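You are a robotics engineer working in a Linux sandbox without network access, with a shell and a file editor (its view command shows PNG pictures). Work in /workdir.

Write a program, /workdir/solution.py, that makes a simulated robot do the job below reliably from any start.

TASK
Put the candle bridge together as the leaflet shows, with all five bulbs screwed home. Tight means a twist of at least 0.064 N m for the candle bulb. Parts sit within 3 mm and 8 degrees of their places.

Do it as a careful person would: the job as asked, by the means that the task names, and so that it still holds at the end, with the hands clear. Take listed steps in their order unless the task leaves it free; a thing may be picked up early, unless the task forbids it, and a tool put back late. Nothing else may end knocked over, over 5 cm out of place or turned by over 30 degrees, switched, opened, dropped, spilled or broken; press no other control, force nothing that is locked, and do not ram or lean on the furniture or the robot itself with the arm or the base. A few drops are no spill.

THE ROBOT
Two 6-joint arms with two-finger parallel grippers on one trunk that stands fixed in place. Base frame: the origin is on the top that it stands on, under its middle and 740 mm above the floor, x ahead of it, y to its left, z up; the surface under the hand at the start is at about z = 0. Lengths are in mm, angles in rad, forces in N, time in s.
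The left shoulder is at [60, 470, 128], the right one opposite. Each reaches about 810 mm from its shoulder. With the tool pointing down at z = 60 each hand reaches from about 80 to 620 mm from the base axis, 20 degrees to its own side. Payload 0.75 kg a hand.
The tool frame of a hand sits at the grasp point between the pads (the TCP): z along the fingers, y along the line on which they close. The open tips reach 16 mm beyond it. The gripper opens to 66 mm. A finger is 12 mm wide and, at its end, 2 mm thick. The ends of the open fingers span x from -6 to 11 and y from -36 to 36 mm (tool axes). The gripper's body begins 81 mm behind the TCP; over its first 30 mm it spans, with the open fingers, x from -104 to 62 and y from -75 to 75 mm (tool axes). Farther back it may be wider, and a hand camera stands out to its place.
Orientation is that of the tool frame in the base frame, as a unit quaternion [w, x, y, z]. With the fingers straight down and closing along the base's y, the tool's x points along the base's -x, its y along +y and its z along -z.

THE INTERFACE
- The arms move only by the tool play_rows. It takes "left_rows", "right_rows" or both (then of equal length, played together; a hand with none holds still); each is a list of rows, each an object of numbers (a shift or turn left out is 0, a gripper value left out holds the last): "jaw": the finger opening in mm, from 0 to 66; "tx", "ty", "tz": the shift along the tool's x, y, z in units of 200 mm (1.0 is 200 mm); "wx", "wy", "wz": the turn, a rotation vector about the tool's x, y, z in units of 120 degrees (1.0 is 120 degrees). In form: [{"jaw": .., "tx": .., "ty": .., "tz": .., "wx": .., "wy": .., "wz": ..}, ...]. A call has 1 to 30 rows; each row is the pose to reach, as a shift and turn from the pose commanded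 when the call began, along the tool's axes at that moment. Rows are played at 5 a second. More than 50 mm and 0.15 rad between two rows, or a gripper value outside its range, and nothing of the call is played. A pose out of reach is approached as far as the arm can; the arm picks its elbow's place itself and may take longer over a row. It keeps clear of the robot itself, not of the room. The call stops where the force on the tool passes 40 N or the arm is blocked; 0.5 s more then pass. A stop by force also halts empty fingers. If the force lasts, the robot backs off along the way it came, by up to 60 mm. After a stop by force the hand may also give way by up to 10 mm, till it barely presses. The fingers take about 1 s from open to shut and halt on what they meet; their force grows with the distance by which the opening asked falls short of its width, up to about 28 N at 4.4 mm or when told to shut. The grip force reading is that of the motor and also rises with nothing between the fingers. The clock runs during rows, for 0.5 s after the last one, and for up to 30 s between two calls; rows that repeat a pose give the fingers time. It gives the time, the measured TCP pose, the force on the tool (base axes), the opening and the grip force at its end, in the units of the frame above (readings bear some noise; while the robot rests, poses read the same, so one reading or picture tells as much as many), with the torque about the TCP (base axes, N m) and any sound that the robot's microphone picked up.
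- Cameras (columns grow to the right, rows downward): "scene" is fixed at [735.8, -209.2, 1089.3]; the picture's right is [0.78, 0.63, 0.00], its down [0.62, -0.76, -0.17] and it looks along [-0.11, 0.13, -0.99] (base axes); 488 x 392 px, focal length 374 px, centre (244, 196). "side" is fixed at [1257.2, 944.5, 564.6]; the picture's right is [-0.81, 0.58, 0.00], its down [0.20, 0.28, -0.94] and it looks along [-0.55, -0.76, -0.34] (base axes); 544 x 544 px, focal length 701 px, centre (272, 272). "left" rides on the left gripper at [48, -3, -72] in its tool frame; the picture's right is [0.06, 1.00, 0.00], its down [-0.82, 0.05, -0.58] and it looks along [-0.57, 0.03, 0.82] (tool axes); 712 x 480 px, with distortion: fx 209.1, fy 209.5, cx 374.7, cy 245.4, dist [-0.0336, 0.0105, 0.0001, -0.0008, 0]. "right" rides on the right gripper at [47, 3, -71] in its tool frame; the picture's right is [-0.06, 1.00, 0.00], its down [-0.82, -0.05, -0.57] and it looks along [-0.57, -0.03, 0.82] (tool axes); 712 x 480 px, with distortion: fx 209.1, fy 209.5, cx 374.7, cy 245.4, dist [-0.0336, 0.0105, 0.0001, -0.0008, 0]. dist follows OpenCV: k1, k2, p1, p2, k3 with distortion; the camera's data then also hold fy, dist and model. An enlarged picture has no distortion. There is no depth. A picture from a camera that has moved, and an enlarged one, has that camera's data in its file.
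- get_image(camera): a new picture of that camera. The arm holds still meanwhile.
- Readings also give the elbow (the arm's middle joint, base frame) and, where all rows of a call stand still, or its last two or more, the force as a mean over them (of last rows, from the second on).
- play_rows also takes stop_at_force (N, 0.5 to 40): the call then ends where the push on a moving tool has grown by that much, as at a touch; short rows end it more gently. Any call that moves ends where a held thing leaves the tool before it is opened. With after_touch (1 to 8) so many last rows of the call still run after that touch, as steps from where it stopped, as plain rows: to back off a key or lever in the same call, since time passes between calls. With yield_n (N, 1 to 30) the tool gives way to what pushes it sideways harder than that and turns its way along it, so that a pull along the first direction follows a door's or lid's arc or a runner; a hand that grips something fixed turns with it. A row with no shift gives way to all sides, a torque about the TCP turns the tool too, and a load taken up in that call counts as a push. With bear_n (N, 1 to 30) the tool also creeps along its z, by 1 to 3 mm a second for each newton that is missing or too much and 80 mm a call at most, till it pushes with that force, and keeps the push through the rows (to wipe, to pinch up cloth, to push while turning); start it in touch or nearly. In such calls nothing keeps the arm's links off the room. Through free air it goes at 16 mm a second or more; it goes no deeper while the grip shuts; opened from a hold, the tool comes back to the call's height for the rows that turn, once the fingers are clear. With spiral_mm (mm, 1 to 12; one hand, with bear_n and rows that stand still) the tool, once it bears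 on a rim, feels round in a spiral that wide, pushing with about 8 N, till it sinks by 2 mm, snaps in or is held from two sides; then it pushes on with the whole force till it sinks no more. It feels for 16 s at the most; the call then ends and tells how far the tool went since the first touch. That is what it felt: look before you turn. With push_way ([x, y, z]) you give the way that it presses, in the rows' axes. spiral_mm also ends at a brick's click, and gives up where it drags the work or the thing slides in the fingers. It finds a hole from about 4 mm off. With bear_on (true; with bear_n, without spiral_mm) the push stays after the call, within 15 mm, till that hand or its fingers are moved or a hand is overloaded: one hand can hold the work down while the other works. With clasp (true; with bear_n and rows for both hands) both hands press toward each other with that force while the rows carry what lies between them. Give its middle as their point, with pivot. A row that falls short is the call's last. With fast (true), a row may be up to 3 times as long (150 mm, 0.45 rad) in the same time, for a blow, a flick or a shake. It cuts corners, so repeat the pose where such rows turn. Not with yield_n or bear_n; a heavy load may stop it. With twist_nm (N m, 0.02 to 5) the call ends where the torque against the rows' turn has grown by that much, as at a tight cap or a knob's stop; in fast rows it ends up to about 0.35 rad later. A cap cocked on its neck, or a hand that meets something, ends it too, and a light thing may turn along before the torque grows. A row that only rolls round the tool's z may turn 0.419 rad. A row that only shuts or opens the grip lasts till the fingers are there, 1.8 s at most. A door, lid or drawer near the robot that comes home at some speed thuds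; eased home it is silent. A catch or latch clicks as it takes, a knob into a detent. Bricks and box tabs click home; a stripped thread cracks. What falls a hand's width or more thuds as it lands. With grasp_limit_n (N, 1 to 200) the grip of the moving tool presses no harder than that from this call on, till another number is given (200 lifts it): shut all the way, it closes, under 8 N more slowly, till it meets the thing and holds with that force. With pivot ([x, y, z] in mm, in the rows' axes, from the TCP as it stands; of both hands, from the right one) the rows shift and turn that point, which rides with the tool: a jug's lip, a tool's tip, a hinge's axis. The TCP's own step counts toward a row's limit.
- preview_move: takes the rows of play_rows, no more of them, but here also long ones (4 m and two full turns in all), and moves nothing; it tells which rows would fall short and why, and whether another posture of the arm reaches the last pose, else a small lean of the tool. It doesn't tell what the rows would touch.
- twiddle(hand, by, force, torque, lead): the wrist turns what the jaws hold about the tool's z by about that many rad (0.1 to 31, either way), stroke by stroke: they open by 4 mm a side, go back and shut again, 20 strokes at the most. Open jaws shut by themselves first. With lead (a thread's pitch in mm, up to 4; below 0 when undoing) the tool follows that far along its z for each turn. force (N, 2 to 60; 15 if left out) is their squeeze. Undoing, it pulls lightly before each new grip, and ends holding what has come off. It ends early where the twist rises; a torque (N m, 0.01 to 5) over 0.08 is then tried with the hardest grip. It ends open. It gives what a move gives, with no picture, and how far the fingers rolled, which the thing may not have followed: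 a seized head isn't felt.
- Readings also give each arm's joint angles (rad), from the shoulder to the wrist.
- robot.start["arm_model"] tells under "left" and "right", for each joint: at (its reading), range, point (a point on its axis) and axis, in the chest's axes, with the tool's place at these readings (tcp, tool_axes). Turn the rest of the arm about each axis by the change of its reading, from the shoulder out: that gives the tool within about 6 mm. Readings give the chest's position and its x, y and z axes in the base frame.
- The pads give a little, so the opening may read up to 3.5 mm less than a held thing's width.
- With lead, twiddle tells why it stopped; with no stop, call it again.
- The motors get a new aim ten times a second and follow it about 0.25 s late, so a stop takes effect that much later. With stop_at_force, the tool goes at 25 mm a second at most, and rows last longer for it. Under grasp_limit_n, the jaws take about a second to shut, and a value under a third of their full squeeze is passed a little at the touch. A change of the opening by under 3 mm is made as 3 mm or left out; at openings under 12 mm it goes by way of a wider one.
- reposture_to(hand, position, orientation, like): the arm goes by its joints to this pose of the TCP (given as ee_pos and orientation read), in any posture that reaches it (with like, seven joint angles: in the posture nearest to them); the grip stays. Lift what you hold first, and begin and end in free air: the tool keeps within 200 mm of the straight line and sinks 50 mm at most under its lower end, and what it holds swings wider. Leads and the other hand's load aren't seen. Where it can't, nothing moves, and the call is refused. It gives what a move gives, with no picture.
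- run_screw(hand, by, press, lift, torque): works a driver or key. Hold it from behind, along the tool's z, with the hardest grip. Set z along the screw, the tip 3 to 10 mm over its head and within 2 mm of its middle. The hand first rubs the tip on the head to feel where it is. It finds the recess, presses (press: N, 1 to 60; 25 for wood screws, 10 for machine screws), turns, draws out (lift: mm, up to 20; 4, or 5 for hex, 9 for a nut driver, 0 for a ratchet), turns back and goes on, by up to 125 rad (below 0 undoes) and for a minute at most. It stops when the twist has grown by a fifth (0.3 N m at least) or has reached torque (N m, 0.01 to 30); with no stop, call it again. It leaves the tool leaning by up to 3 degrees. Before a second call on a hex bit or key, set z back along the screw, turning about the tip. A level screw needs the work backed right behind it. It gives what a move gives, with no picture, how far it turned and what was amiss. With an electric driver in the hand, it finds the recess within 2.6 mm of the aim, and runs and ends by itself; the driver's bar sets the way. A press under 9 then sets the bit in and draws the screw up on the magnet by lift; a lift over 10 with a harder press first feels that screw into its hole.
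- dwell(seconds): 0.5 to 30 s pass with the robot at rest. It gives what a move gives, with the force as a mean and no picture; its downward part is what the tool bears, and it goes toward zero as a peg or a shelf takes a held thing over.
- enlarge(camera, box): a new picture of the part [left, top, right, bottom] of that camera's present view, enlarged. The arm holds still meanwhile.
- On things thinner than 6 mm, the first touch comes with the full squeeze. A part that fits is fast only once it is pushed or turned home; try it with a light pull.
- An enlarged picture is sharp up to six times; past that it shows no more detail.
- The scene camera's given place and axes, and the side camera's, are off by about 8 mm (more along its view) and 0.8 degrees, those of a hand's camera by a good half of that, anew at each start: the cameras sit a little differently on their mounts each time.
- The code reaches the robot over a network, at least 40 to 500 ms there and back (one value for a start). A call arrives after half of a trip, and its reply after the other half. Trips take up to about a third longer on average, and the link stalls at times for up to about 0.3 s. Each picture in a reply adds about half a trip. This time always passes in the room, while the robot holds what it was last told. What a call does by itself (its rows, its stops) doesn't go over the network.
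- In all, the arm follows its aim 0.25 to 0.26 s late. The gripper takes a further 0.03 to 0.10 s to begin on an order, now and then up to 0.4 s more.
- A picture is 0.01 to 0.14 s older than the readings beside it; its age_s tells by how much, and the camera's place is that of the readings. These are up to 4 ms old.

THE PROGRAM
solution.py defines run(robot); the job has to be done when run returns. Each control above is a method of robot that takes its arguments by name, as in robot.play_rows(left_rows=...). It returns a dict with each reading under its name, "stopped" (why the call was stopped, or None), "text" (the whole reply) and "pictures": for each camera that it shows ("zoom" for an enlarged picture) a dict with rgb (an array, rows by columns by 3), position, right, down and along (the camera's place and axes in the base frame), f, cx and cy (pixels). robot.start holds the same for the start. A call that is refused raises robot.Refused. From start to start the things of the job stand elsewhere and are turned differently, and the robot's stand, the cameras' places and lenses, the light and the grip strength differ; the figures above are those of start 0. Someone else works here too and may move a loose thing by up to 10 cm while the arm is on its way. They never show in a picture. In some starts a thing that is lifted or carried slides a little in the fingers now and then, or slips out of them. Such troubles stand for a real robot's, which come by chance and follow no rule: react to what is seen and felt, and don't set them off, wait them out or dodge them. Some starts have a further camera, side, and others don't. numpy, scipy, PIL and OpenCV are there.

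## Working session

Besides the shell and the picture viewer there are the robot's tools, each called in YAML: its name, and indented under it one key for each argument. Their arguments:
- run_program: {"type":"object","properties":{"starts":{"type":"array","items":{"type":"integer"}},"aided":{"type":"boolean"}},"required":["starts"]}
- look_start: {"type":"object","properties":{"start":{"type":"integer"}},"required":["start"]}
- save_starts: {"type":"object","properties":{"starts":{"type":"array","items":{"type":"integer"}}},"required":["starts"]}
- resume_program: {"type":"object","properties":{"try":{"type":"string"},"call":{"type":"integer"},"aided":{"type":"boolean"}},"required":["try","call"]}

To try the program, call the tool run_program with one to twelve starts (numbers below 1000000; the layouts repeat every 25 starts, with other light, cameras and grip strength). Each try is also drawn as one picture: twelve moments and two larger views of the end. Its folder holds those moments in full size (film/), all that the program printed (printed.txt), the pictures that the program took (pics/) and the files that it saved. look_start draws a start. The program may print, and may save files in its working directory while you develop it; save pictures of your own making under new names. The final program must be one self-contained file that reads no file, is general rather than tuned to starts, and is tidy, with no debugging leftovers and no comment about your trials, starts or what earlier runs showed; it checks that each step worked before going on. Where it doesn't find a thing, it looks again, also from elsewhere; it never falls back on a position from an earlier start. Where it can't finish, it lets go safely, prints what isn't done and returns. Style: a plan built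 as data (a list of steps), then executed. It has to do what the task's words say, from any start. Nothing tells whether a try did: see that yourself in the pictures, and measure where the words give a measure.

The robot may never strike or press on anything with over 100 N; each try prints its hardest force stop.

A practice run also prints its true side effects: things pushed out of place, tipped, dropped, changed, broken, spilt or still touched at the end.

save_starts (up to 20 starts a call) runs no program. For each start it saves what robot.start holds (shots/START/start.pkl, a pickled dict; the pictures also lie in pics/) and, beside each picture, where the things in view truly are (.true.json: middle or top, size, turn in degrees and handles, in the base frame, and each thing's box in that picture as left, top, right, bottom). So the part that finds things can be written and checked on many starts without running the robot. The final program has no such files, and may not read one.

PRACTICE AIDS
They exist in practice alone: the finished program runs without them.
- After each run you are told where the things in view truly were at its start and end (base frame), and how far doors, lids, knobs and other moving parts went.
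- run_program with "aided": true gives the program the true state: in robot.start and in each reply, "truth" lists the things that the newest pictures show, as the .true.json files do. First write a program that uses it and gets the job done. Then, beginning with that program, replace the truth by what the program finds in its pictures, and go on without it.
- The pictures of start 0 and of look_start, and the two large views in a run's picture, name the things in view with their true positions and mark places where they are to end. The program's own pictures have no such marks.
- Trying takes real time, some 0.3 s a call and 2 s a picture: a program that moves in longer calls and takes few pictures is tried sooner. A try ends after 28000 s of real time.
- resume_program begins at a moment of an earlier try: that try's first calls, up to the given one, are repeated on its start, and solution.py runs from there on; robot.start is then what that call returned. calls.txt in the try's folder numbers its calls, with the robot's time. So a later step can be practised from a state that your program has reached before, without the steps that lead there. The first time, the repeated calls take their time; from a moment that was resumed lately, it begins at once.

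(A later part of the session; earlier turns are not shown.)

```bash
cd /workdir; cat src/b_models.py src/g_world.py src/h_plan.py src/j_run.py
```

```text
# ---------------------------------------------------------------- the things of the job

BASE_TOP = 20.8
STEP_TOPS = (44.3, 68.3, 92.3, 68.3, 44.3)
POST_HEIGHT = 64.5
POST_FEET = [np.array([-20.0, 82.5 * (k - 2), z]) for k, z in enumerate(STEP_TOPS)]
TREE_HOLES = [np.array([31.0, y, BASE_TOP]) for y in (-125.0, -42.0, 42.0, 125.0)]

POST = Lathe([(0, 0, BRASS, 0), (7.45, 0, BRASS, 1), (7.45, 61.3, BRASS, 0), (6.5, POST_HEIGHT, BRASS, 1),
              (5.45, POST_HEIGHT, DARK, 1), (5.45, 53, DARK, 0), (0, 53, DARK, 0)])
BRIDGE = ([(Block((-50, -220.1, 6.0), (50, 220.1, BASE_TOP), RED), pose())]
          + [(Block((-43.6, -half, low), (3.6, half, top), RED), pose())
             for half, low, top in ((199.7, BASE_TOP, 44.1), (116.9, 44.1, 68.1), (34.4, 68.1, 92.1))]
          + [(POST, pose(p=p)) for p in POST_FEET]
          + [(Bore(4.2), pose(p=p)) for p in TREE_HOLES])

# The rack with pegs for the sleeves, the stand with holes for trees and bulbs, and the leaflet on its prop.
RACK_TOP, STAND_TOP = 12.0, 20.0
RACK_PEGS = [np.array([64.0 * k, -40.0, RACK_TOP]) for k in range(-2, 3)]
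STAND_HOLES = {'tree': [np.array([64.0 * k - 96, -35.0, STAND_TOP]) for k in range(4)],
               'bulb': [np.array([64.0 * k, 35.0, STAND_TOP]) for k in range(-2, 3)]}
PEG = Lathe([(0, 0, WOOD, 0), (6, 0, WOOD, 0), (6, 14.5, WOOD, 1), (0, 14.5, WOOD, 0)])
LEANING = pose(rot_y(-30 * DEG))
FIXTURES = {
    'bridge': BRIDGE,
    'rack': [(Block((-159.8, -79.7, 0), (159.8, 79.7, RACK_TOP), WOOD, False), pose())] + [(PEG, pose(p=p)) for p in RACK_PEGS],
    'stand': ([(Block((-160, -70, 0), (160, 70, STAND_TOP), PLAIN, False), pose())]
              + [(Bore(r), pose(p=p)) for kind, r in (('tree', 4.4), ('bulb', 5.2)) for p in STAND_HOLES[kind]]),
    'leaflet': [(Block((-2, -211, 0), (0, 211, 304), PLAIN), LEANING)],
}
LEAFLET_SPACE = Hull([(x, y, z) for x, z in ((8, -5), (-148, 270), (-160, 270), (-205, -5)) for y in (-219, 219)])
BEYOND_TABLE = Block((-8, -2000, -10), (2000, 2000, 1), PLAIN)

SHAPES = {
    'tree': Lathe([(0, 0, WOOD, 0), (2.6, 0, WOOD, 1), (4, 1.6, WOOD, 0), (4, 12, GREEN, 1), (9, 12, GREEN, 1),
                   (9, 26.2, GREEN, 1), (5.2, 29.1, GREEN, 0), (7.7, 29.1, GREEN, 1), (2.9, 37.2, GREEN, 0),
                   (5.4, 37.2, GREEN, 1), (0.6, 47.2, GREEN, 0), (0, 47.2, GREEN, 0)]),
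    'cup': Lathe([(8.1, 0.7, BRASS, 1), (18, 0.7, BRASS, 1), (18, 10.9, BRASS, 1), (16.4, 10.9, BRASS, 1),
                  (16.4, 2.4, BRASS, 1), (8.1, 2.4, BRASS, 1)]),
    'sleeve': Lathe([(8.9, 0, WHITE, 1), (10.95, 0, WHITE, 1), (10.95, 60, WHITE, 1), (8.9, 60, DARK, 1)]),
    'bulb': Lathe([(0, 0, PLAIN, 0), (2.6, 0, PLAIN, 0), (4.55, 2, PLAIN, 0), (4.55, 10.3, PLAIN, 0),
                   (8.95, 10.3, WHITE, 1), (8.95, 22.3, GLASS, 1), (9.2, 27, GLASS, 0), (8.45, 33, GLASS, 0),
                   (6.85, 40, GLASS, 0), (4.6, 47, GLASS, 0), (1, 55.6, GLASS, 0), (0, 56.1, GLASS, 0)]),
}

# A finger from its tip back, in the tool frame: z, least x, most x, and its two faces as y beyond half the opening.
FINGER = np.array([(16, -0.7, 9.7, 0, 1.5), (-30, -19.5, 23, 5, 23.5), (-50, -27, 28.5, 7.2, 27),
                   (-76, -20, 20, 8, 28)])


def finger_hull(grown):
    return Hull([(x, y, z + grown) for z, left, right, inner, outer in FINGER
                 for x in (left - grown, right + grown) for y in (inner - grown, outer + grown)])


def mirrored(hull):
    return Hull(hull.corners * (1, -1, 1))


FINGER_SCREENS = (mirrored(finger_hull(1.8)), finger_hull(1.8))


def fingers(tool, opening, hulls=FINGER_SCREENS):
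    return [(hull, tool @ pose(p=(0, sign * opening / 2, 0))) for hull, sign in zip(hulls, (-1, 1))]


# ---------------------------------------------------------------- what is known of the workplace

COUNTS = {'tree': 4, 'cup': 5, 'sleeve': 5, 'bulb': 5}
POST_MOUTHS = [foot + POST_HEIGHT * UP for foot in POST_FEET]
# How far below the mouth of its place a part's foot is: at the least and as a rule when it is let go, and at rest.
DEPTHS = {'tree': (4.5, 9.0, 12.0), 'cup': (6.0, 22.0, POST_HEIGHT + 0.7), 'sleeve': (10.0, 35.0, POST_HEIGHT - 1.7),
          'bulb': (2.3, 4.2, 4.2)}
STAND_DEPTHS = {'tree': 12.0, 'bulb': 10.3}
BULB_HOME = 9.7


class Spot:
    """A place for a part: a hole or post of a fixture with the depths below its mouth, or a patch of the table."""

    def __init__(self, kind, fixture, mouth, depths=(0.0, 0.0, 0.0), axis=UP, risk=0.0):
        self.kind, self.fixture, self.mouth, self.axis = kind, fixture, np.array(mouth, float), axis
        (self.enough, self.let_go, self.at_rest), self.risk = depths, risk

    def pose(self, world, depth):
        own = axis_pose(self.mouth - depth * UP, self.axis)
        return world.fixtures[self.fixture] @ own if self.fixture else own


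SEATS = {kind: [Spot(kind, 'bridge', mouth, DEPTHS[kind], risk=1.0)
                for mouth in (TREE_HOLES if kind == 'tree' else POST_MOUTHS)] for kind in SHAPES}
STAND_SPOTS = [Spot(kind, 'stand', mouth, (depth,) * 3) for kind, depth in STAND_DEPTHS.items() for mouth in STAND_HOLES[kind]]
SOCKET_SPOTS = [Spot('tree', 'bridge', mouth, (7.0, 9.0, 11.0), risk=0.7) for mouth in POST_MOUTHS[1:4]]


class World:
    """The poses of the fixtures and of the parts."""

    def __init__(self, fixtures):
        self.fixtures, self.parts, self.phantoms = fixtures, [], []
        self.terrain = Terrain(fixtures)

    def solids(self, *names):
        return [solid for name in names for solid in placed(FIXTURES[name], self.fixtures[name])]

    def screens(self):
        return [(LEAFLET_SPACE, self.fixtures['leaflet']), (BEYOND_TABLE, self.fixtures['edge'])]

    def loose(self, kind=None):
        return [part for part in self.parts if not part.seated and kind in (None, part.kind)]

    def seated(self, kind=None):
        return [part for part in self.parts if part.seated and kind in (None, part.kind)]

    def aboard(self):
        return [part for part in self.parts if part.spot]

    def in_seat(self, seat):
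        return next((part for part in self.seated() if part.spot is seat), None)

    def short_of(self):
        return [kind for kind, count in COUNTS.items() if sum(part.kind == kind for part in self.parts) < count]

    def adopt(self, fixtures):
        """Take in new poses of fixtures; the parts on the bridge ride with it."""
        back = inverse(self.fixtures['bridge'])
        self.fixtures.update(fixtures)
        for part in self.aboard():
            part.T = self.fixtures['bridge'] @ back @ part.T
        self.terrain = Terrain(self.fixtures)

    def is_free(self, spot):
        T = spot.pose(self, spot.at_rest)
        centre, r = apply(T, SHAPES[spot.kind].centre), SHAPES[spot.kind].r
        others = self.parts if spot.kind == 'tree' else self.loose()
        return not self.in_seat(spot) and clearance([part.solid for part in others], centre) > r + 1

    def update(self, view, around, radius, screens=(), phantoms=()):
        """Find anew the parts that a view shows about a point; those that it hides are kept as they were."""
        evidence = Evidence(view.around(around, radius + 45, 0.8), self.terrain, self.solids('bridge', 'rack', 'stand'),
                            self.screens() + list(screens))
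        inside = [part for part in self.parts if not part.spot and dist(part.centre[:2], around[:2]) < radius]
        shown = [part for part in inside if evidence.shows(part, [other for other in self.parts if other is not part])]
        kept = [part for part in self.parts if part not in shown]
        evidence.explain(kept)
        homes = [Part(spot.kind, spot.pose(self, spot.at_rest)) for spot in STAND_SPOTS]
        found = evidence.find(around, radius, [part for part in homes if dist(part.centre[:2], around[:2]) < radius])
        found = [part for part in found
                 if not any(other.kind == part.kind and dist(other.centre, part.centre) < 12 for other in phantoms)]
        for part in found:
            twins = [old for old in self.loose(part.kind) if dist(old.centre, part.centre) < 1.6 * part.shape.r]
            part.failures = max([old.failures for old in twins], default=0)
            kept = [old for old in kept if old not in twins]
        self.parts = kept + found
        for kind, count in COUNTS.items():
            spare = sum(part.kind == kind for part in self.parts) - count
            for part in sorted(self.loose(kind), key=lambda part: part.share + 0.1 * (part in found))[:max(spare, 0)]:
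                self.parts.remove(part)
        return [part for part in found if part in self.parts]

    def drop(self, part):
        """Forget a part that is not where it was thought to be."""
        if part in self.parts:
            self.parts.remove(part)


# ---------------------------------------------------------------- room for the hand

def hand_points():
    """Points on the hand (tool frame), on which side of the jaw each rides, and how many of them are the fingers'."""
    finger = []
    for z in (16, 11, 5, -3, -13, -25, -38, -50, -63):
        left, right, inner, outer = (np.interp(-z, -FINGER[:, 0], FINGER[:, k]) for k in range(1, 5))
        finger += [(x, outer, z) for x in np.linspace(left, right, 3 if z > 0 else 4)] + [(left, inner, z), (right, inner, z)]
    finger = np.array(finger)
    body = [(x, y, -76) for x in (-19, 0, 19) for y in np.linspace(-75, 75, 11)]
    body += [(x, y, -98) for x in (-19, 19) for y in (-75, 75)] + [(x, y, -97) for x in (-35, 32) for y in (-25, 0, 25)]
    body += [(x, y, z) for x in (42, 62) for y in (-8, 8) for z in (-72, -94)]
    body += [(x, y, z) for x, z in ((-114, -118), (-105, -96), (-84, -105), (-62, -114), (-48, -105)) for y in (-23, 0, 23)]
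    body += [(40 * np.cos(a), 40 * np.sin(a), z) for a in np.arange(8) * np.pi / 4 for z in (-135, -190)]
    sides = np.r_[np.full(len(finger), -1), np.ones(len(finger)), np.zeros(len(body))]
    return np.float32(np.vstack([finger * (1, -1, 1), finger, body])), np.float32(sides), 2 * len(finger)


HAND_POINTS, JAW_SIDES, FINGER_POINTS = hand_points()
ARM_POINTS = 8
# Room sideways (by its number) and below that fingers, body and arm must have, should have and would like,
# and what each lack costs; last, the room on a journey.
ROOM_SIZES = (0, 2, 4, 8, 14, 42, 60)
ROOM_NEEDS = np.repeat([((0, 0), (1, 1), (2, 2), (4, 18)), ((2, 4), (3, 7), (4, 12), (4, 20)),
                        ((5, 40), (5, 50), (6, 60), (6, 62))],
                       (FINGER_POINTS, len(HAND_POINTS) - FINGER_POINTS, ARM_POINTS), 0).astype(np.int32)
ROOM_COSTS = (np.inf, 1.2, 0.4)
SKINS = {kind: shape.skin(0.7)[:, :3] for kind, shape in SHAPES.items()}
LONGEST = 598.0


class Room:
    """The heights of all that stands on the table, widened by several margins."""

    def __init__(self, world, without=()):
        self.cells, heights = world.terrain.cells, world.terrain.heights.copy()
        pegs = [apply(T, PEG.skin(0.7)[:, :3]) for shape, T in world.solids('rack') if shape is PEG]
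        sheet = np.mgrid[-205:8:0.7, -219:219:0.7, 0:1].reshape(3, -1).T
        sheet[:, 2] = np.interp(sheet[:, 0], (-205, -160, -148, 8), (0, 270, 270, 0))
        X = np.vstack(pegs + [apply(world.fixtures['leaflet'], sheet)]
                      + [apply(part.T, SKINS[part.kind]) for part in world.parts if part not in without])
        np.maximum.at(heights.ravel(), self.cells(X), np.round(X[:, 2]).astype(np.int16))
        self.maps = np.array([cv2.dilate(heights, cv2.getStructuringElement(
            cv2.MORPH_ELLIPSE if r < 20 else cv2.MORPH_RECT, (2 * r + 1,) * 2)) for r in ROOM_SIZES])

    def spare(self, X, needs):
        return (X[..., 2] - needs[:, 1] - self.maps.take(self.cells(X) + needs[:, 0] * self.maps[0].size)).min(-1)

    @staticmethod
    def points(arm, q, jaw):
        elbow, wrist, tool = chain(q + arm.zeros)
        tool = np.float32(arm.foot @ tool)
        hand = HAND_POINTS @ np.swapaxes(tool[:, :3, :3], 1, 2) + tool[:, None, :3, 3]
        hand += JAW_SIDES[:, None] * (tool[:, :3, 1] * np.float32(jaw / 2).reshape(-1, 1))[:, None]
        links = [elbow * 0.6, elbow * 0.8] + [elbow + (wrist - elbow) * t for t in np.linspace(0, 1, ARM_POINTS - 2)]
        return np.concatenate([hand, np.float32(apply(arm.foot, np.stack(links, 1)))], 1)

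    def cost(self, arm, q, jaw):
        """How cramped the arm is at each set of joint angles."""
        X, cost, k = self.points(arm, q, jaw), np.zeros(len(q)), np.arange(len(q))
        for rung in (2, 1, 0):
            k = k[self.spare(X[k], ROOM_NEEDS[:, rung]) < 0]
            cost[k] = ROOM_COSTS[rung]
        return cost

    def headroom(self, arm, q):
        """The height that the arm and its load have to spare on a journey, at each set of joint angles."""
        spare = self.spare(self.points(arm, q, max(arm.jaw, arm.opening)), ROOM_NEEDS[:, 3])
        if arm.held:
            T = arm.tool_at(q) @ arm.held.grip
            load = arm.held.part.shape.corners @ np.swapaxes(T[:, :3, :3], 1, 2) + T[:, None, :3, 3]
            spare = np.minimum(spare, self.spare(load, ROOM_NEEDS[:1, 3]))
        return spare


def raised(tools, by):
    """Tool poses moved as nearly upwards as they can be with a thing staying between the open fingers."""
    across = tools[..., :3, 1]
    return shifted(tools, by * unit(UP - across * across[..., 2:]))


def column(arm, T):
    """Joint angles on the way up from a tool pose, every 10 mm, drawn in where the arm is too short."""
    rises = np.arange(0.0, 380, 10)[:, None]
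    slanting = np.minimum(rises, 0 if arm.held else 30)
    tools = shifted(raised(T, slanting), (rises - slanting) * UP)
    wrists = tools[:, :3, 3] - tools[:, :3, 2] * HAND - arm.foot[:3, 3]
    longest = np.clip(dist(wrists[0]), LONGEST, LONGEST + 3)
    beyond = np.hypot(*wrists[:, :2].T) - np.sqrt(np.maximum(longest ** 2 - wrists[:, 2] ** 2, 200 ** 2))
    path = arm.joints_for(shifted(tools, -unit(wrists * (1, 1, 0)) * np.maximum(beyond, 0)[:, None]))
    for below, q in zip(path, path[1:]):
        if np.abs(q - below)[3:].max() > 0.3 or q[4] < JOINT_LOW[4] + 0.03:
            q[3:] = below[3:]
        np.clip(q, JOINT_LOW, JOINT_HIGH, out=q)
    return path


def first_clear(room, arm, path):
    return int(np.argmax(np.r_[room.headroom(arm, path[:-1]) >= 0, True]))


def clear_above(room, arm, T, least=0):
    path = column(arm, T)
    return arm.tool_at(path[max(least, first_clear(room, arm, path))])


def route(room, arm, goal):
    """The lowest clear way to a tool pose, as three joint paths: up, across and down."""
    columns = [column(arm, T) for T in (arm.tool, goal)]
    clear = [first_clear(room, arm, path) for path in columns]
    heights = [arm.tool_at(path)[:, 2, 3] for path in columns]
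    for level in range(0, 460, 15):
        up, down = (path[:max(k, np.searchsorted(z, level)) + 1] for path, k, z in zip(columns, clear, heights))
        across = np.linspace(up[-1], down[-1], int(np.abs(up[-1] - down[-1]) @ (70, 70, 50, 20, 20, 12)) + 2)
< truncated 12 characters >oom.headroom(arm, across).min() >= -2:
            return up, across, down[::-1]
    return None


# ---------------------------------------------------------------- choosing grips and carries

PAD = np.array([4.5, 0.7, 11.0])
BEARINGS = np.arange(90) * 4 * DEG
ABOVE = 14.0
JAW_ROOM = (7.0, 3.5)
SQUEEZES, GENTLE_SQUEEZE, SCREW_SQUEEZE = {'tree': 22, 'cup': 16, 'sleeve': 16, 'bulb': 18}, 9, 22
# The camera sees little of a part that points at it, and little of the bridge from under a level hand.
LEAN_RISKS = ((-78, -65, -55, -45, -12, 0, 55, 65, 78, 90, 110), (0.3, 0.1, 0.2, 0.7, 0.7, 0, 0, 0.2, 1.0, 2.0, 0.6))


def grip_pose(height, lean, pad=PAD):
    """A part's pose in the tool when a point of the pads is at a height on its axis and the tool leans from that axis."""
    R = rot_y(np.pi - lean * DEG)
    return inverse(pose(R, height * UP - R @ pad))


class Grips:
    """Ways to hold a part: for each one its pose in the tool, its width between the pads and a risk."""

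    def __init__(self, rows):
        self.rows = rows
        self.poses, self.widths, self.risks = (np.array(values) for values in zip(*rows))


def firm_grips(kind, heights):
    leans = [0] + [sign * lean for lean in (12, 24, 35, 45, 55, 65, 78, 90, 110, 130) for sign in (1, -1)]
    return Grips([(grip_pose(height, lean), 2 * SHAPES[kind].r, risk + np.interp(lean, *LEAN_RISKS))
                  for height, risk in heights for lean in leans])


def slight_grips(kind, heights):
    """Holds with the very fingertips or from end to end, good enough to shift a part along the table."""
    shape = SHAPES[kind]
    rows = [(grip_pose(height, lean, np.array([x, 0.7, 13.5])), 2 * shape.r, 1.0 + 0.3 * (x != 4.5))
            for height in heights for lean in range(-150, 180, 10) for x in (4.5, 4.5 - 3 * np.sign(lean * np.cos(lean * DEG)))]
    for angle, x in itertools.product((90, -90), (4.5, 2.5, 6.5)):
        R = rot_about(0, angle * DEG)
        rows.append((pose(R, (x, 0.7, 11) - R @ shape.centre), shape.top - shape.bottom, 1.2 + 0.3 * (x != 4.5)))
    return Grips(rows)


FIRM = {'tree': firm_grips('tree', ((20, 0), (24.5, 0.1))), 'cup': firm_grips('cup', ((6.5, 0), (9, 0.15))),
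        'sleeve': firm_grips('sleeve', ((30, 0.1), (48, 0))), 'bulb': firm_grips('bulb', ((17.5, 0), (23, 0.4)))}
SLIGHT = {'tree': slight_grips('tree', (15, 20, 25)), 'cup': slight_grips('cup', (6, 9)),
          'sleeve': slight_grips('sleeve', (8, 30, 52)), 'bulb': slight_grips('bulb', (14, 20, 27, 32))}


def strain(arm, tools):
    """Joint angles for tool poses, and how awkward each is; infinite where it is out of reach."""
    q = arm.joints_for(tools)
    length = np.linalg.norm(tools[..., :3, 3] - tools[..., :3, 2] * HAND - arm.foot[:3, 3], axis=-1)
    cost = (np.maximum(length - 560, 0) / 36) ** 2 + 0.5 * (1 + tools[..., 2, 2]) + 0.5 * np.abs(tools[..., 2, 1])
    cost += 0.08 * q[..., 3] ** 2 + 0.02 * q[..., 5] ** 2 + 3 * np.maximum(0.5 - q[..., 4], 0)
    inside = ((q > JOINT_LOW + 0.04) & (q < JOINT_HIGH - 0.06)).all(-1)
    return q, np.where(inside & (length < LONGEST) & (tools[..., 2, 2] < 0.1), cost, np.inf)


def judge(room, arm, tools, widths, lift):
    """The cost of each tool pose for taking or leaving a part of some width, and the jaw opening to use."""
    q, cost = strain(arm, tools)
    k, widths = cost < np.inf, np.broadcast_to(widths, cost.shape)
    above, there = strain(arm, raised(tools[k], lift))
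    cost[k] = np.where(np.abs(above - q[k]).max(1, initial=0) < 0.8, np.maximum(cost[k], there), np.inf)
    cramped, jaws = np.full(cost.shape, np.inf), np.zeros(cost.shape)
    for spare, risk in zip(JAW_ROOM, (0.0, 0.5)):
        jaw, tight = np.minimum(widths + 2 * spare, WIDE_OPEN), np.where((cost < np.inf) & (cramped > risk), risk, np.inf)
        k = tight < np.inf
        tight[k] += room.cost(arm, q[k], jaw[k])
        k = (tight < np.inf) & (np.abs(tools[..., 2, 1]) > 0.1)
        tight[k] = np.maximum(tight[k], room.cost(arm, arm.joints_for(raised(tools[k], 15)), jaw[k]))
        jaws, cramped = np.where(tight < cramped, jaw, jaws), np.minimum(cramped, tight)
    return cost + cramped, jaws


class Holds:
    """For a part's pose, each grip's best tool pose about the part's axis, with its cost and its jaw opening."""

    def __init__(self, room, arm, T, grips, lift):
        tools = (T @ pose(rot_z(BEARINGS)))[None] @ inverse(grips.poses)[:, None]
        cost, jaws = judge(room, arm, tools, grips.widths[:, None], lift)
        beside = sum(np.minimum(np.roll(cost, by, 1), 4) for by in (-2, -1, 1, 2)) / 4
        cost = 0.85 * cost + 0.15 * beside
        best = np.arange(len(tools)), cost.argmin(1)
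        self.cost, self.tools, self.jaws = cost[best], tools[best], jaws[best]


def pick_poses(part):
    """A sleeve is the same from either end."""
    T = axis_pose(part.T[:3, 3], part.axis, UP if abs(part.axis[2]) < 0.99 else (1, 0, 0))
    if part.kind == 'sleeve' and part.axis[2] < 0.8:
        return [T, T @ pose(rot_y(np.pi), (0, 0, part.shape.top))]
    return [T]


def table_spots(world, room, kind, lying):
    """Clear patches of the table before the bridge and beside the boards."""
    shape, B = SHAPES[kind], world.fixtures['bridge']
    places = [np.array([x, y, 0.0]) for x, y in itertools.product(B[0, 3] + np.array([-115, 115]), (-90, -30, 30, 90))]
    places += [np.array([x, y, 0.0]) for x, y in itertools.product((330, 460), (-560, -490, -340, 340, 490, 560))]
    places = [p for p in places if room.maps[6 if lying else 5].take(room.cells(p)) == 0
              and p[0] < world.fixtures['edge'][0, 3] - 80]
    if not lying:
        return [Spot(kind, None, p - shape.bottom * UP, risk=0.3) for p in places if kind in ('cup', 'sleeve')]
    axes = directions(np.pi / 2, np.arange(8) * np.pi / 4)
    return [Spot(kind, None, p + shape.r * UP - axis * shape.centre[2], axis=axis, risk=3.0)
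            for side in (-1, 1) for p in sorted(places, key=lambda p: dist(p, (400, side * 400, 0)))[:1] for axis in axes]


class Carry:
    """An arm takes a part at a tool pose to a spot, on its way to a seat if any; grip is its pose in the tool."""

    def __init__(self, cost, arm, part, T, tool, jaw, width, spot):
        self.cost, self.arm, self.part, self.tool, self.jaw, self.width, self.spot = cost, arm, part, tool, jaw, width, spot
        self.grip, self.seat, self.failures = inverse(tool) @ T, None, 0
        self.squeeze = GENTLE_SQUEEZE if width > 40 else SQUEEZES[part.kind]


class Planner:
    """Finds the first carry on the cheapest way of some parts of one kind to a seat, or else to the table."""

    CARRY = 2.0

    def __init__(self, world, arms, kind, seat=None, without=()):
        self.world, self.arms, self.kind, self.without = world, arms, kind, without
        self.room, self.known = Room(world, without), {}
        self.upright = [spot for spot in SOCKET_SPOTS + SEATS['bulb'] if spot.kind == kind and world.is_free(spot)]
        self.upright += table_spots(world, self.room, kind, False)
        self.lying = table_spots(world, self.room, kind, True)
        self.goals = [seat] if seat else [spot for spot in self.upright + self.lying if not spot.fixture]

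    def holds(self, arm, spot, grips):
        return Holds(self.room, arm, spot.pose(self.world, spot.let_go), grips, spot.let_go + ABOVE)

    def costs(self, spot):
        """The cost of each arm and firm grip at a spot."""
        if spot not in self.known:
            self.known[spot] = np.array([self.holds(arm, spot, FIRM[self.kind]).cost for arm in self.arms])
        return self.known[spot]

    def stages(self):
        """Ever more spots, each with the cost of getting on from it to a goal, and the cost that is good enough."""
        for stations, good_enough in (([], 6.5), (self.upright, 13.0), (self.upright + self.lying, 16.0)):
            spots = self.goals + [spot for spot in stations if spot not in self.goals]
            there = np.array([self.costs(spot) for spot in spots])
            left = np.array([0 if spot in self.goals else np.inf for spot in spots])
            for _ in range(3):
                onward = there + FIRM[self.kind].risks + self.CARRY + (there + left[:, None, None]).min(0)
                left = np.minimum(left, onward.min((1, 2)) + [spot.risk for spot in spots])
            yield spots, left, good_enough

    def first_carry(self, parts):
        rooms = {part: Room(self.world, [part, *self.without]) for part in parts}
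        places = [(part, T, a, arm) for part in parts for T in pick_poses(part) for a, arm in enumerate(self.arms)]
        grips, choices = FIRM[self.kind], []
        picks = [Holds(rooms[part], arm, T, grips, 25.0) for part, T, _, arm in places]

        def choose(place, holds, grips, onward, spots):
            part, T, _, arm = place
            total = onward + holds.cost + grips.risks + self.CARRY
            s, g = np.unravel_index(total.argmin(), total.shape)
            if total[s, g] < np.inf:
                choices.append(Carry(total[s, g], arm, part, T, holds.tools[g], holds.jaws[g], grips.widths[g], spots[s]))

        def best():
            return min(choices, key=lambda carry: carry.cost + carry.part.failures, default=None)

        for spots, left, good_enough in self.stages():
            there = np.array([self.costs(spot) for spot in spots]) + left[:, None, None]
            for place, holds in zip(places, picks):
                choose(place, holds, grips, there[:, place[2]], spots)
            if choices and best().cost < good_enough:
                return best()
        flat = [k for k, spot in enumerate(spots) if not spot.fixture and left[k] < np.inf]
        for place in places if flat else ():
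            part, T, _, arm = place
            cost = Holds(rooms[part], arm, T, SLIGHT[self.kind], 12.0).cost + SLIGHT[self.kind].risks
            if cost.min() < np.inf:
                grips = Grips([SLIGHT[self.kind].rows[g] for g in np.argsort(cost)[:8]])
                onward = np.array([self.holds(arm, spots[k], grips).cost + left[k] for k in flat])
                choose(place, Holds(rooms[part], arm, T, grips, 12.0), grips, onward, [spots[k] for k in flat])
        return best()

    def leave(self, carry):
        """The spot, the tool pose there and the jaw opening that suit the grip that a part is truly held in."""
        grips = Grips([(carry.grip, carry.width, 0.0)])
        if carry.spot and self.world.is_free(carry.spot):
            holds = self.holds(carry.arm, carry.spot, grips)
            if holds.cost[0] < np.inf:
                return carry.spot, holds.tools[0], holds.jaws[0]
        spots, left, _ = list(self.stages())[-1]
        holds = [self.holds(carry.arm, spot, grips) for spot in spots]
        total = np.minimum(left, 50) + [hold.cost[0] for hold in holds]
        k = total.argmin()
        return (spots[k], holds[k].tools[0], holds[k].jaws[0]) if total[k] < np.inf else None


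def carried_along(tool, old, new):
    """A tool pose moved with a part, without following the part's turn about its own axis."""
    return nudged(tool, np.r_[new[:3, 3] - old[:3, 3], turn_onto(old[:3, 2], new[:3, 2])], old[:3, 3])


def viewpoint(room, arm, at, solids, aside=0.0, distance=210.0):
    """A clear tool pose from which the camera sees a point between the fingers, from a bearing beside the arm's own."""
    bearing = np.arctan2(*(at - arm.shoulder)[1::-1])
    swing, tilt, roll = np.mgrid[-60:61:30, 0:61:15, -150:151:50].reshape(3, -1) * DEG
    R = tool_axes(bearing + swing, tilt, roll)
    sight = R @ unit((-0.35, 0, 1))
    tools = pose(R, at - distance * sight - R @ arm.mount[:3, 3])
    q, cost = strain(arm, tools)
    cost += 3 * np.linalg.norm(sight - directions(152 * DEG, bearing + aside), axis=1) + 0.1 * np.abs(q - arm.q).sum(1)
    cost[room.headroom(arm, q) < 0] = np.inf
    order = [k for k in np.argsort(cost)[:30] if cost[k] < np.inf]
    return next((tools[k] for k in order if not hidden(solids, at - distance * sight[k], at[None])[0]), None)


SCREW_GRIPS = np.array([grip_pose(18, 0, np.array([0, 0.7, 11]))] + [grip_pose(18.5, lean) for lean in (15, 25, 35, 45, 55, 65)])
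SCREW_JAW = 32.0


def longest_stroke(room, arms, T):
    """The arm, the grip and the bearings of the longest clockwise turn that a hand can give a bulb."""
    strokes = []
    for arm, (g, grip) in itertools.product(arms, enumerate(SCREW_GRIPS)):
        tools = T @ pose(rot_z(-BEARINGS)) @ inverse(grip)
        q, cost = strain(arm, tools)
        cost[cost < np.inf] += room.cost(arm, q[cost < np.inf], SCREW_JAW) * 3
        linked = (np.maximum(cost, np.roll(cost, -1)) < 3) & (np.abs(q - np.roll(q, -1, 0)).max(1) < 0.2)
        for first in np.nonzero(linked & ~np.roll(linked, 1))[0]:
            arc = np.argmin(np.roll(linked, -first)) * BEARINGS[1]
            strokes.append((arc * (1.5 if g == 0 else 1 - 0.03 * g), arm, grip, -BEARINGS[first], arc))
    return max(strokes, key=lambda stroke: stroke[0])[1:] if strokes else None


# ---------------------------------------------------------------- the plan

# The leaflet's order of the kinds; within a kind, the places that are hardest to reach come first.
ORDER = {'tree': (1, 2, 0, 3), 'cup': (4, 3, 2, 1, 0), 'sleeve': (4, 3, 2, 1, 0), 'bulb': (0, 1, 2, 3, 4)}
Step = namedtuple('Step', 'words action is_done subject tries')


def make_plan(job):
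    plan = [Step('get over a mishap', job.recover, job.is_steady, (), 100),
            Step('find the bridge and the parts', job.survey, job.is_surveyed, (), 20)]
    plan += [Step(f'line the {arm.side} arm up with the bridge', job.calibrate, job.is_calibrated, (arm,), 6)
             for arm in job.arms]
    for kind, places in ORDER.items():
        for place in places:
            seat = SEATS[kind][place]
            plan.append(Step(f'put a {kind} in place {place + 1}', job.fill, job.is_filled, (seat,), 30))
            if kind == 'bulb':
                plan.append(Step(f'screw bulb {place + 1} home', job.screw, job.is_tight, (seat,), 6))
        plan.append(Step(f'check the {kind}s', job.inspect, job.is_inspected, (kind,), 6))
    return plan + [Step('take the hands away', job.withdraw, job.is_withdrawn, (), 5)]


def unfinished(plan):
    return [step for step in plan if not step.is_done(*step.subject)]


def execute(job, plan):
    """Work on the first step that is not done, until all are done or one has had all its tries."""
    tried = Counter()
    while (left := unfinished(plan)) and tried[left[0]] < left[0].tries:
        step = left[0]
        tried[step] += 1
        try:
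            step.action(*step.subject)
        except (Mishap, job.robot.Refused) as mishap:
            print(f'Trouble while trying to {step.words}: {mishap}')
            job.shaken = True


def run(robot):
    job = Job(robot)
    plan = make_plan(job)
    execute(job, plan)
    execute(job, [plan[0], plan[-1]])
    for step in unfinished(plan):
        print('Not done:', step.words)
```

```bash
cd /workdir; cat src/c_vision.py; cat dev/xlog.py; cat dev/L; cat dev/ed.py; cat dev/build.py
```

```text
# ---------------------------------------------------------------- pictures and edge fitting

def ramp(x, low, high):
    return np.clip((x - low) / (high - low), 0, 1)


def paint_likeness(rgb):
    """For white-balanced colours: how well each one suits each paint, from 0 to 1."""
    r, g, b = (rgb[..., k] + 6 for k in range(3))
    light, warm, yellow = (r + g + b) / 3, g / r, b / g
    red = ramp(warm, 0.72, 0.45) * ramp(yellow, 0.55, 0.8)
    return np.stack([
        red,
        ramp(b / r, 0.62, 0.4) * ramp(yellow, 0.9, 0.65) * ramp(warm, 0.25, 0.4),
        ramp(g / np.maximum(r, b), 1.1, 1.35),
        ramp(b / r, 0.65, 0.8) * ramp(warm, 1.25, 1.1) * ramp(light, 40, 80),
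        ramp(yellow, 0.92, 0.78) * ramp(warm, 0.6, 0.72) * ramp(light, 40, 70),
        ramp(b / r, 0.9, 0.78) * ramp(warm, 0.45, 0.55),
        ramp(light, 70, 35),
        np.full(r.shape, 0.7, np.float32)], -1)


def directed_edges(rgb):
    """Edge strength from 0 to 1 for eight directions of the normal."""
    tone = np.sqrt(rgb + 8)
    gx, gy = (cv2.Sobel(tone, -1, *d, scale=1 / 8) for d in ((1, 0), (0, 1)))
    xx, xy, yy = (gx * gx).sum(-1), (gx * gy).sum(-1), (gy * gy).sum(-1)
    total = xx + yy + 1e-6
    around = cv2.blur(np.sqrt(total), (7, 7))
    ridge = np.maximum(np.sqrt(total) - 0.6 * around, 0)
    strength = ridge / (ridge + 0.3 + 0.5 * around)
    edges = np.empty((8,) + total.shape, np.float32)
    for k in range(8):
        c, s = float(np.cos(k * np.pi / 8)), float(np.sin(k * np.pi / 8))
        edges[k] = strength * np.square(np.square((c * c * xx + 2 * c * s * xy + s * s * yy) / total))
    return edges


def direction_bins(normal):
    return np.round(np.arctan2(normal[..., 1], normal[..., 0]) * 8 / np.pi).astype(int) % 8


class View:
    """A picture without distortion, with the pose of its camera (x right, y down, z along)."""

    def __init__(self, pixels, f, middle, T, balance=(1, 1, 1)):
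        self.pixels, self.f, self.middle, self.T = pixels, f, np.asarray(middle, float), T
        self.height, self.width = pixels.shape[:2]
        self.balance, self.blurs, self.maps = np.float32(balance), {}, {}

    @property
    def rgb(self):
        clipped = ramp(self.pixels.min(-1, keepdims=True).astype(np.float32), 235, 255)
        return self.pixels * (self.balance + (1 - self.balance) * clipped)

    def part(self, low, high, shrink=1.0):
        """The part of the view between two corners, shrunk."""
        size = np.array([self.width, self.height])
        low = np.clip(low, 0, size - 16 * shrink).astype(int)
        high = np.clip(high, low + 16 * shrink, size).astype(int)
        pixels = self.pixels[low[1]:high[1], low[0]:high[0]]
        if shrink > 1:
            pixels = cv2.resize(pixels, None, fx=1 / shrink, fy=1 / shrink, interpolation=cv2.INTER_AREA)
        return View(pixels, self.f / shrink, (self.middle - low + 0.5) / shrink - 0.5, self.T, self.balance)

    def around(self, X, radius, finest=0.0):
        """The part of the view that shows a ball about a point, with pixels no finer than so many mm."""
        scale = self.f / max(apply(inverse(self.T), X)[2], 30)
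        uv, reach = self.project(X), radius * scale * 1.15 + 8
        return self.part(uv - reach, uv + reach, max(1.0, scale * finest))

    def shrunk(self, shrink):
        return self.part(np.zeros(2), np.array([self.width, self.height]), shrink)

    @property
    def eye(self):
        return self.T[:3, 3]

    def project(self, X):
        local = apply(inverse(self.T), X)
        return local[..., :2] / np.maximum(local[..., 2:], 1e-3) * self.f + self.middle

    def rays(self, uv):
        xy = (np.asarray(uv, float) - self.middle) / self.f
        return np.concatenate([xy, np.ones(xy.shape[:-1] + (1,))], -1) @ self.T[:3, :3].T

    def on_level(self, uv, z):
        rays = self.rays(uv)
        return self.eye + rays * ((z - self.eye[2]) / rays[..., 2:])

    def contains(self, uv, margin=3):
        return (uv >= margin).all(-1) & (uv[..., 0] < self.width - margin) & (uv[..., 1] < self.height - margin)

    def slopes(self, X):
        """How the picture of each point moves as the point does: N x 2 x 3."""
        local = apply(inverse(self.T), X)
        J = np.zeros((len(X), 2, 3))
        J[:, 0, 0] = J[:, 1, 1] = 1
        J[:, :, 2] = -local[:, :2] / local[:, 2:]
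        return J * (self.f / local[:, 2])[:, None, None] @ self.T[:3, :3].T

    def blurred(self, sigma):
        if sigma not in self.blurs:
            self.blurs[sigma] = cv2.GaussianBlur(self.rgb, (0, 0), sigma)
        return self.blurs[sigma]

    def edge_maps(self, shrink):
        """Edge strength in eight directions, and paint likeness, on a picture shrunk by a whole number."""
        if shrink not in self.maps:
            h, w = self.height // shrink, self.width // shrink
            small = cv2.resize(self.rgb[:h * shrink, :w * shrink], (w, h), interpolation=cv2.INTER_AREA)
            small = cv2.GaussianBlur(small, (0, 0), 0.6)
            self.maps[shrink] = directed_edges(small), paint_likeness(small)
        return self.maps[shrink]


def camera_pose(picture):
    u, _, vt = np.linalg.svd(np.c_[picture['right'], picture['down'], picture['along']])
    return pose(u @ vt, picture['position'])


def view_of(picture, T=None, balance=(1, 1, 1)):
    middle = np.array([picture['cx'], picture['cy']]) - 0.5
    return View(picture['rgb'], picture['f'], middle, camera_pose(picture) if T is None else T, balance)


def grey_balance(view, screens=()):
    """Factors that make the table top, the commonest greyish thing in the workplace, plain grey."""
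    X = np.mgrid[200:660:5, -550:550:5, 0:1].reshape(3, -1).T + 0.5
    uv = view.project(X[~hidden(screens, view.eye, X)])
    u, v = uv[view.contains(uv)].astype(int).T
    rgb = view.pixels[v, u] + 1.0
    light = rgb.mean(1)
    tint = rgb / light[:, None]
    centre = np.ones(3)
    for reach in (0.2, 0.1, 0.05):
        near = (np.abs(tint - centre).max(1) < reach) & (light > 60) & (rgb.max(1) < 250)
        if near.sum() > 50:
            centre = np.median(tint[near], axis=0)
    return np.float32(1 / centre)


class Outline:
    """The edges of some solids that a view shows, as points with normals in the picture."""

    def __init__(self, view, solids, screens=(), spacing=6.0):
        rows = [np.zeros((0, 12))]
        for k, (shape, T) in enumerate(solids):
            eye = apply(inverse(T), view.eye)
            distance = max(dist(eye, shape.centre) - shape.radius / 2, 60)
            uv = view.project(apply(T, shape.centre))
            if distance > 2 * shape.radius and not view.contains(uv, -3 * view.f * shape.radius / distance):
                continue
            edge = shape.outline(eye, spacing * distance / view.f)
            number = 27 * k + isinstance(shape, Block) * (edge[:, 6:9] + 1) @ (9, 3, 1)
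            edge = np.c_[apply(T, edge[:, :3]), edge[:, 3:], number, np.full(len(edge), shape.SLACK)]
            edge[:, 3:6], edge[:, 6:9] = edge[:, 3:6] @ T[:3, :3].T, edge[:, 6:9] @ T[:3, :3].T
            edge = edge[view.contains(view.project(edge[:, :3]), 5)]
            others = [s for j, s in enumerate(solids) if j != k]
            rows.append(edge[~hidden(others + list(screens), view.eye, edge[:, :3])])
        rows = np.vstack(rows)
        self.view, self.X, self.paint, self.number, self.slack = view, rows[:, :3], rows[:, 9].astype(int), *rows[:, 10:].T
        self.uv, self.slopes = view.project(self.X), view.slopes(self.X)
        along = unit(np.einsum('nij,nj->ni', self.slopes, rows[:, 3:6]))
        normal = np.c_[-along[:, 1], along[:, 0]]
        outward = np.einsum('ni,nij,nj->n', normal, self.slopes, rows[:, 6:9])
        self.normal = normal * np.where(outward < 0, -1, 1)[:, None]

    def motion(self, about):
        """How each point moves in the picture with a twist of the solids about a point: N x 2 x 6."""
        return np.concatenate([self.slopes, np.cross((self.X - about)[:, None], self.slopes)], 2)

    def leeway(self):
        """How far each point moves across its edge in the picture as each edge takes up its slack: N x edges."""
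        pixels = self.slack * self.view.f / np.linalg.norm(self.X - self.view.eye, axis=1)
        return pixels[:, None] * (self.number[:, None] == np.unique(self.number))

    def scores(self, shifts, shrink):
        """How well the outline lies on edges, for each of some guesses (guesses x N x 2 shifts in pixels)."""
        edges, paints = self.view.edge_maps(shrink)
        h, w = edges.shape[1:]
        uv = (self.uv + shifts + 0.5) / shrink
        bins = direction_bins(self.normal)
        inner = uv - 1.5 * self.normal
        u, v = np.clip(uv[..., 0], 0, w - 1).astype(int), np.clip(uv[..., 1], 0, h - 1).astype(int)
        iu, iv = np.clip(inner[..., 0], 0, w - 1).astype(int), np.clip(inner[..., 1], 0, h - 1).astype(int)
        return (edges[bins, v, u] * (0.25 + 0.75 * paints[iv, iu, self.paint])).mean(-1)

    def edges_near(self, reach, blur):
        """Edge candidates along each normal: their offsets in pixels and their worth (0 where there is none)."""
        side = int(np.ceil(2 * blur))
        steps = np.arange(-reach - side, reach + side + 1, dtype=np.float32)
        along = np.c_[-self.normal[:, 1], self.normal[:, 0]]
        strip = 0
        for slide in (-1.5, 0, 1.5):
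            at = (self.uv + slide * along)[:, None] + steps[:, None] * self.normal[:, None]
            strip = strip + cv2.remap(self.view.blurred(blur), at.astype(np.float32), None, cv2.INTER_LINEAR,
                                      borderMode=cv2.BORDER_REPLICATE) / 3
        n = 2 * reach + 1
        slope = np.linalg.norm(strip[:, 2:] - strip[:, :-2], axis=-1) / 2
        before, here, after = (slope[:, side - 1 + k:side - 1 + k + n] for k in (-1, 0, 1))
        offsets = steps[side:side + n] + np.clip((after - before) / (2 * (2 * here - before - after) + 1e-6), -0.5, 0.5)
        inner, outer = strip[:, :n], strip[:, 2 * side:]
        contrast = np.linalg.norm(np.sqrt(inner + 8) - np.sqrt(outer + 8), axis=-1)
        likeness = paint_likeness(inner)[np.arange(len(strip)), :, self.paint]
        worth = contrast ** 2 / (contrast ** 2 + 0.6) * (0.25 + 0.75 * likeness)
        worth *= np.sqrt(here / (here.max(1, keepdims=True) + 1e-6))
        return offsets, worth * ((here >= before) & (here > after))


class Fit:
    """A twist (about a point) that lays solids onto their edges, with its covariance.

    Of count edge points in sight, a share was found; least is that share for the worst-supported direction."""

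    def __init__(self, twist, about, cov, count=0, found=0.0, least=0.0):
        self.twist, self.about, self.cov, self.count, self.found, self.least = twist, about, cov, count, found, least

    def moved(self, T):
        return nudged(T, self.twist, self.about)


def spread_of(shift, angle):
    """Twist directions scaled by their uncertainty, as columns; each argument is one number or three."""
    scale = np.r_[np.broadcast_to(shift, 3), np.broadcast_to(angle, 3)]
    return np.diag(scale)[:, scale > 0]


def search_edges(outline, about, spread, finest=1):
    """The best twist within the spread, by a coarse-to-fine random search."""
    rng = np.random.default_rng(0)
    motion = outline.motion(about) @ spread
    n = spread.shape[1]
    flat = motion.reshape(-1, n)
    sizes, axes = np.linalg.eigh(flat.T @ flat / len(motion))
    sizes = np.sqrt(np.maximum(sizes, 1e-9))
    motion = (motion @ axes).astype(np.float32)
    size = np.sqrt(np.prod(np.ptp(outline.uv, axis=0) + 1))
    shrink = int(np.clip(min(sizes.max() / 2, size / 14), finest, 8))
    guesses = rng.normal(size=(900, n)) * np.minimum(1, sizes / shrink) * 1.2
    guesses[0] = 0
    while True:
        for scatter in (1.0, 0.5):
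            score = outline.scores(np.einsum('nik,gk->gni', motion, guesses.astype(np.float32)), shrink)
            order = np.argsort(-score * np.exp(-0.012 * (guesses ** 2).sum(1)))[:24]
            best, guesses = guesses[order], np.repeat(guesses[order], 12, 0)
            guesses += rng.normal(size=guesses.shape) * np.minimum(0.6, scatter * shrink / sizes)
            guesses[::12] = best
        if shrink <= finest:
            return spread @ axes @ best[0]
        shrink = max(finest, shrink // 2)


def fit_edges(view, solids, about, spread, screens=(), search=True, blur=1.0, coarse=2):
    """Fit solids, as one rigid body, to a view; spread holds the uncertain twists as columns."""
    twist, n = np.zeros(6), spread.shape[1]
    nothing = Fit(twist, about, spread @ spread.T)
    if search:
        outline = Outline(view, solids, screens, 10.0)
        if len(outline.X) < 8:
            return nothing
        twist = search_edges(outline, about, spread, coarse)
    z = np.linalg.lstsq(spread, twist, rcond=None)[0]
    for reach, widths in ((7, (3.0, 2.0, 1.5)), (4, (1.4, 1.0, 0.8, 0.8))):
        outline = Outline(view, [(shape, nudged(T, spread @ z, about)) for shape, T in solids], screens, 7.0)
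        if len(outline.X) < 8:
            return nothing
        rigid = np.einsum('ni,nik->nk', outline.normal, outline.motion(about + (spread @ z)[:3])) @ spread
        J, (offsets, worth) = np.c_[rigid, outline.leeway()], outline.edges_near(reach, blur)
        step = np.zeros(J.shape[1])
        for width in np.array(widths) * max(1.0, blur):
            share = worth * np.exp(-0.5 * ((offsets - (J @ step)[:, None]) / width) ** 2)
            total = share.sum(1)
            aim = (share * offsets).sum(1) / (total + 1e-9)
            found = total / (total + 0.12)
            information = J.T @ (J * found[:, None]) / width ** 2 + np.eye(len(step))
            step = np.linalg.solve(information, J.T @ (found * aim) / width ** 2 - np.r_[z, 0 * step[n:]])
        z = z + step[:n]
    least = np.linalg.eigvals(np.linalg.solve(rigid.T @ rigid / width ** 2 + np.eye(n), information[:n, :n])).real.min()
    return Fit(spread @ z, about, spread @ np.linalg.inv(information)[:n, :n] @ spread.T, len(found), found.mean(), least)
import pickle, time, traceback, sys, types
np.set_printoptions(precision=1,suppress=True,linewidth=200)
_F=open('log.txt','w');_S=dict(n=0,t=0,pic=None,last=None);_V=[];_real_print=print
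def log(*a): _real_print('%4d %4d'%(_S['n'],_S['t']),*a,file=_F,flush=True)
class Abort(Exception): pass
MAXT,MAXM=3200,9
def print(*a): _S['m']=_S.get('m',0)+1;log('PRINT',*a);_real_print('%d'%_S['n'],*[str(x).replace('Trouble while trying to','!')[:130] for x in a])
class Spy:
    def __init__(s,r): s.r=r;s.start=r.start;s.Refused=r.Refused
    def __getattr__(s,name):
        def f(**k):
            if _S['t']>MAXT or _S.get('m',0)>MAXM: raise Abort()
            out=getattr(s.r,name)(**k);_S['n']+=1;_S['t']=out.get('t',_S['t']);_S['last']=out
            if out.get('pictures'): _S['pic']=_S['n']
            x=[l for l in out['text'].split('\n') if any(w in l.lower() for w in('sound','hear','short'))] if name=='play_rows' else 0
            if x or out.get('stopped'): log('REPLY',out.get('stopped'),x)
            return out
        return f
def wrap(cls,name,after=None,before=None):
    old=getattr(cls,name)
    def f(*a,**k):
        if before: before(*a,**k)
        out=old(*a,**k)
        if after: after(out,*a,**k)
        return out
    setattr(cls,name,f)
def keepv(tag,view,**k): _V.append(dict(tag=tag,n=_S['pic'],f=view.f,middle=view.middle,T=view.T.copy(),balance=view.balance,**k))
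def tw(A,B,p=(0,0,0)): return np.r_[apply(B,p)-apply(A,p)],round(angle_between(A[:3,2],B[:3,2])/DEG,1)
def gname(G,tool):
    if abs(G[1,2])>.7: return 'ends'
    return 'h%d/%d%s'%(apply(inverse(G),PAD)[2]+.5,round(np.degrees(np.arctan2(-G[0,2],-G[2,2]))),'r%d'%np.degrees(np.arcsin(tool[2,1])) if abs(tool[2,1])>.05 else '')
def sname(s): return '%s%s'%(s.fixture or 'table',np.int_(s.mouth[:2]))
def _fb(out,job,arm,view,about,spread):
    T,f=out;W=job.world.fixtures['bridge'];l=apply(inverse(W),about);log('    bridge n%d f%.2f l%.2f'%(f.count,f.found,f.least),apply(T,l)-about,twist_between(W,T)[3:]/DEG);keepv('bridge',view,pose=T,tool=arm.tool,opening=arm.opening)
wrap(Job,'fit_bridge',_fb)
def _fp(out,job,view,shape,T,spread,screens):
    kind=[k for k in SHAPES if SHAPES[k] is shape][0];T2,f=out;who=sys._getframe(2).f_code.co_name
    log('    %s %s n%d f%.2f l%.2f'%(who,kind,f.count,f.found,f.least),*tw(T,T2,shape.centre),*((apply(T2,shape.centre),'tilt%d'%(angle_between(T2[:3,2],UP)/DEG)) if who=='pinpoint' else ()));keepv(who,view,kind=kind,pose=T2,prior=T)
wrap(Job,'fit_part',_fp)
wrap(Job,'take',before=lambda job,c:log('TAKE',c.arm.side,c.part.kind,c.part.centre,'tilt%d'%(angle_between(c.part.axis,UP)/DEG),gname(c.grip,c.tool),'jaw%d'%c.jaw,'>',sname(c.spot),'%.1f'%c.cost,'cpu%d'%time.process_time()))
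wrap(Job,'insert',before=lambda job,arm,spot,tool,jaw,room:log('INSERT',spot.kind,sname(spot),gname(arm.held.grip,tool),'jaw%d'%jaw,'q',arm.joints_for(tool)))
wrap(Job,'set_down',before=lambda job,arm,spot,tool,jaw:log('SETDOWN',spot.kind,sname(spot),gname(arm.held.grip,tool)))
wrap(Job,'let_go',before=lambda job,arm,jaw,T:log('  let go, foot off rest',(arm.tool@arm.held.grip)[:3,3]-T[:3,3],'F',arm.reply[arm.side+'_force']))
wrap(Job,'screw',before=lambda job,seat:log('SCREW',sname(seat)))
wrap(Job,'inspect',before=lambda job,k:log('INSPECT',k))
wrap(Job,'search',before=lambda job,k:print('SEARCH',k))
wrap(Job,'bulb_depth',lambda out,job,arm,b:log('  depth %.2f'%out[1],out[0]))
wrap(Job,'follow_part',lambda out,*a:out or log('  follow_part failed'))
wrap(Job,'calibrate',lambda out,job,a:log('CAL',a.side,a.amiss*AMISS*([1000]*6+[1]*3+[1000]*3+[1]*3+[1000]*2),a.balance*100))
def _sv(out,job):
    log('SURVEY',{k:(T[:2,3].round().tolist(),round(float(np.degrees(np.arctan2(T[1,0],T[0,0]))),1)) for k,T in job.world.fixtures.items()},[len(job.world.loose(k)) for k in COUNTS])
    for p in job.world.loose(): log('    ',p.kind,p.centre.round(),'tilt%d'%(angle_between(p.axis,UP)/DEG),'%.2f'%p.share)
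wrap(Job,'survey',_sv)
wrap(World,'update',lambda out,w,view,around,radius,*a,**k:radius>160 or (log('    update',[(p.kind,np.int_(p.centre).tolist(),int(angle_between(p.axis,UP)/DEG),round(float(p.share),2)) for p in out]),keepv('update',view,parts=[(p.kind,p.T) for p in w.parts])))
wrap(Arm,'settle',lambda out,arm,T,tol=0,*a:log('    settle',out,'calls',_S['n']-_S['n0']),lambda *a:_S.update(n0=_S['n']))
wrap(Arm,'grip',lambda out,arm,jaw,*a:log('  grip',round(float(jaw)),out,'Tq',arm.reply[arm.side+'_torque'],'F',arm.reply[arm.side+'_force']),lambda arm,jaw,*a:jaw and arm.jaw==0 and not arm.held and log('  before opening Tq',arm.reply[arm.side+'_torque'],'F',arm.reply[arm.side+'_force']))
def _e0(arm,point,goal,way,step,gate,*a): _S.update(E=[],eg=(point,goal,way))
def _e1(arm,by):
    if 'eg' in _S and _S['eg']:
        point,goal,way=_S['eg'];d=goal-apply(arm.tool,point);_S['E'].append('%.1f/%.1f'%(d@way,dist(d-way*(d@way))))
def _e2(out,arm,point,goal,way,*a):
    log('    ease',' '.join(_S['E']),'miss',apply(arm.tool,point)-goal,'owed',arm.owed,'F',arm.reply[arm.side+'_force']);_S['eg']=None
wrap(Arm,'ease',_e2,_e0);wrap(Arm,'inch',lambda out,arm,by:_e1(arm,by))
wrap(Job,'check_seats',lambda out,job,arm,view,parts:log('  seats',[(p.kind,p.checked,p.doubts) for p in parts]))
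_ls=longest_stroke
def longest_stroke(*a):
    o=_ls(*a);o and log('  stroke',o[0].side,gname(o[1],np.eye(4)),'from %d arc %d'%(o[2]/DEG,o[3]/DEG));return o
wrap(Job,'__init__',lambda out,job,robot:_S.update(job=job))
_run=run
def run(robot):
    try: _run(Spy(robot))
    except Exception: print(traceback.format_exc().split('\n')[-2]);log(traceback.format_exc())
    finally:
        pickle.dump(_V,open('views.pkl','wb'));w=_S['job'].world
        if w: print('END cpu%d'%time.process_time(),'seated',[sum(p.kind==k for p in w.seated()) for k in COUNTS],'checked',sum(p.checked for p in w.seated()),'tight',sum(p.tight for p in w.seated()))
#!/bin/bash
# L run from to
awk -v a=${2:-0} -v b=${3:-99999} '$1+0>=a && $1+0<=b' /workdir/runs/$1/log.txt | grep -v "^ *[0-9]* *[0-9]*      [a-z]" | sed 's/  */ /g' | cut -c1-${W:-220}
def sub(path, old, new, count=1):
    s=open(path).read()
    assert old in s, (path, old)
    open(path,'w').write(s.replace(old,new,count))
def between(path,a,b,new):
    s=open(path).read();i=s.index(a);j=s.index(b,i) if b else len(s)
    open(path,'w').write(s[:i]+new+s[j:])
import sys,glob,os
"""build.py [experiment.py] -> solution.py"""
files=sorted(glob.glob('/workdir/src/*.py'))
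s=''.join(open(f).read() for f in files)
for f in sys.argv[1:]: s+='\n\n'+open(f).read()
compile(s,'solution.py','exec')
open('/workdir/solution.py','w').write(s);print(len(s.splitlines()),'lines')
```

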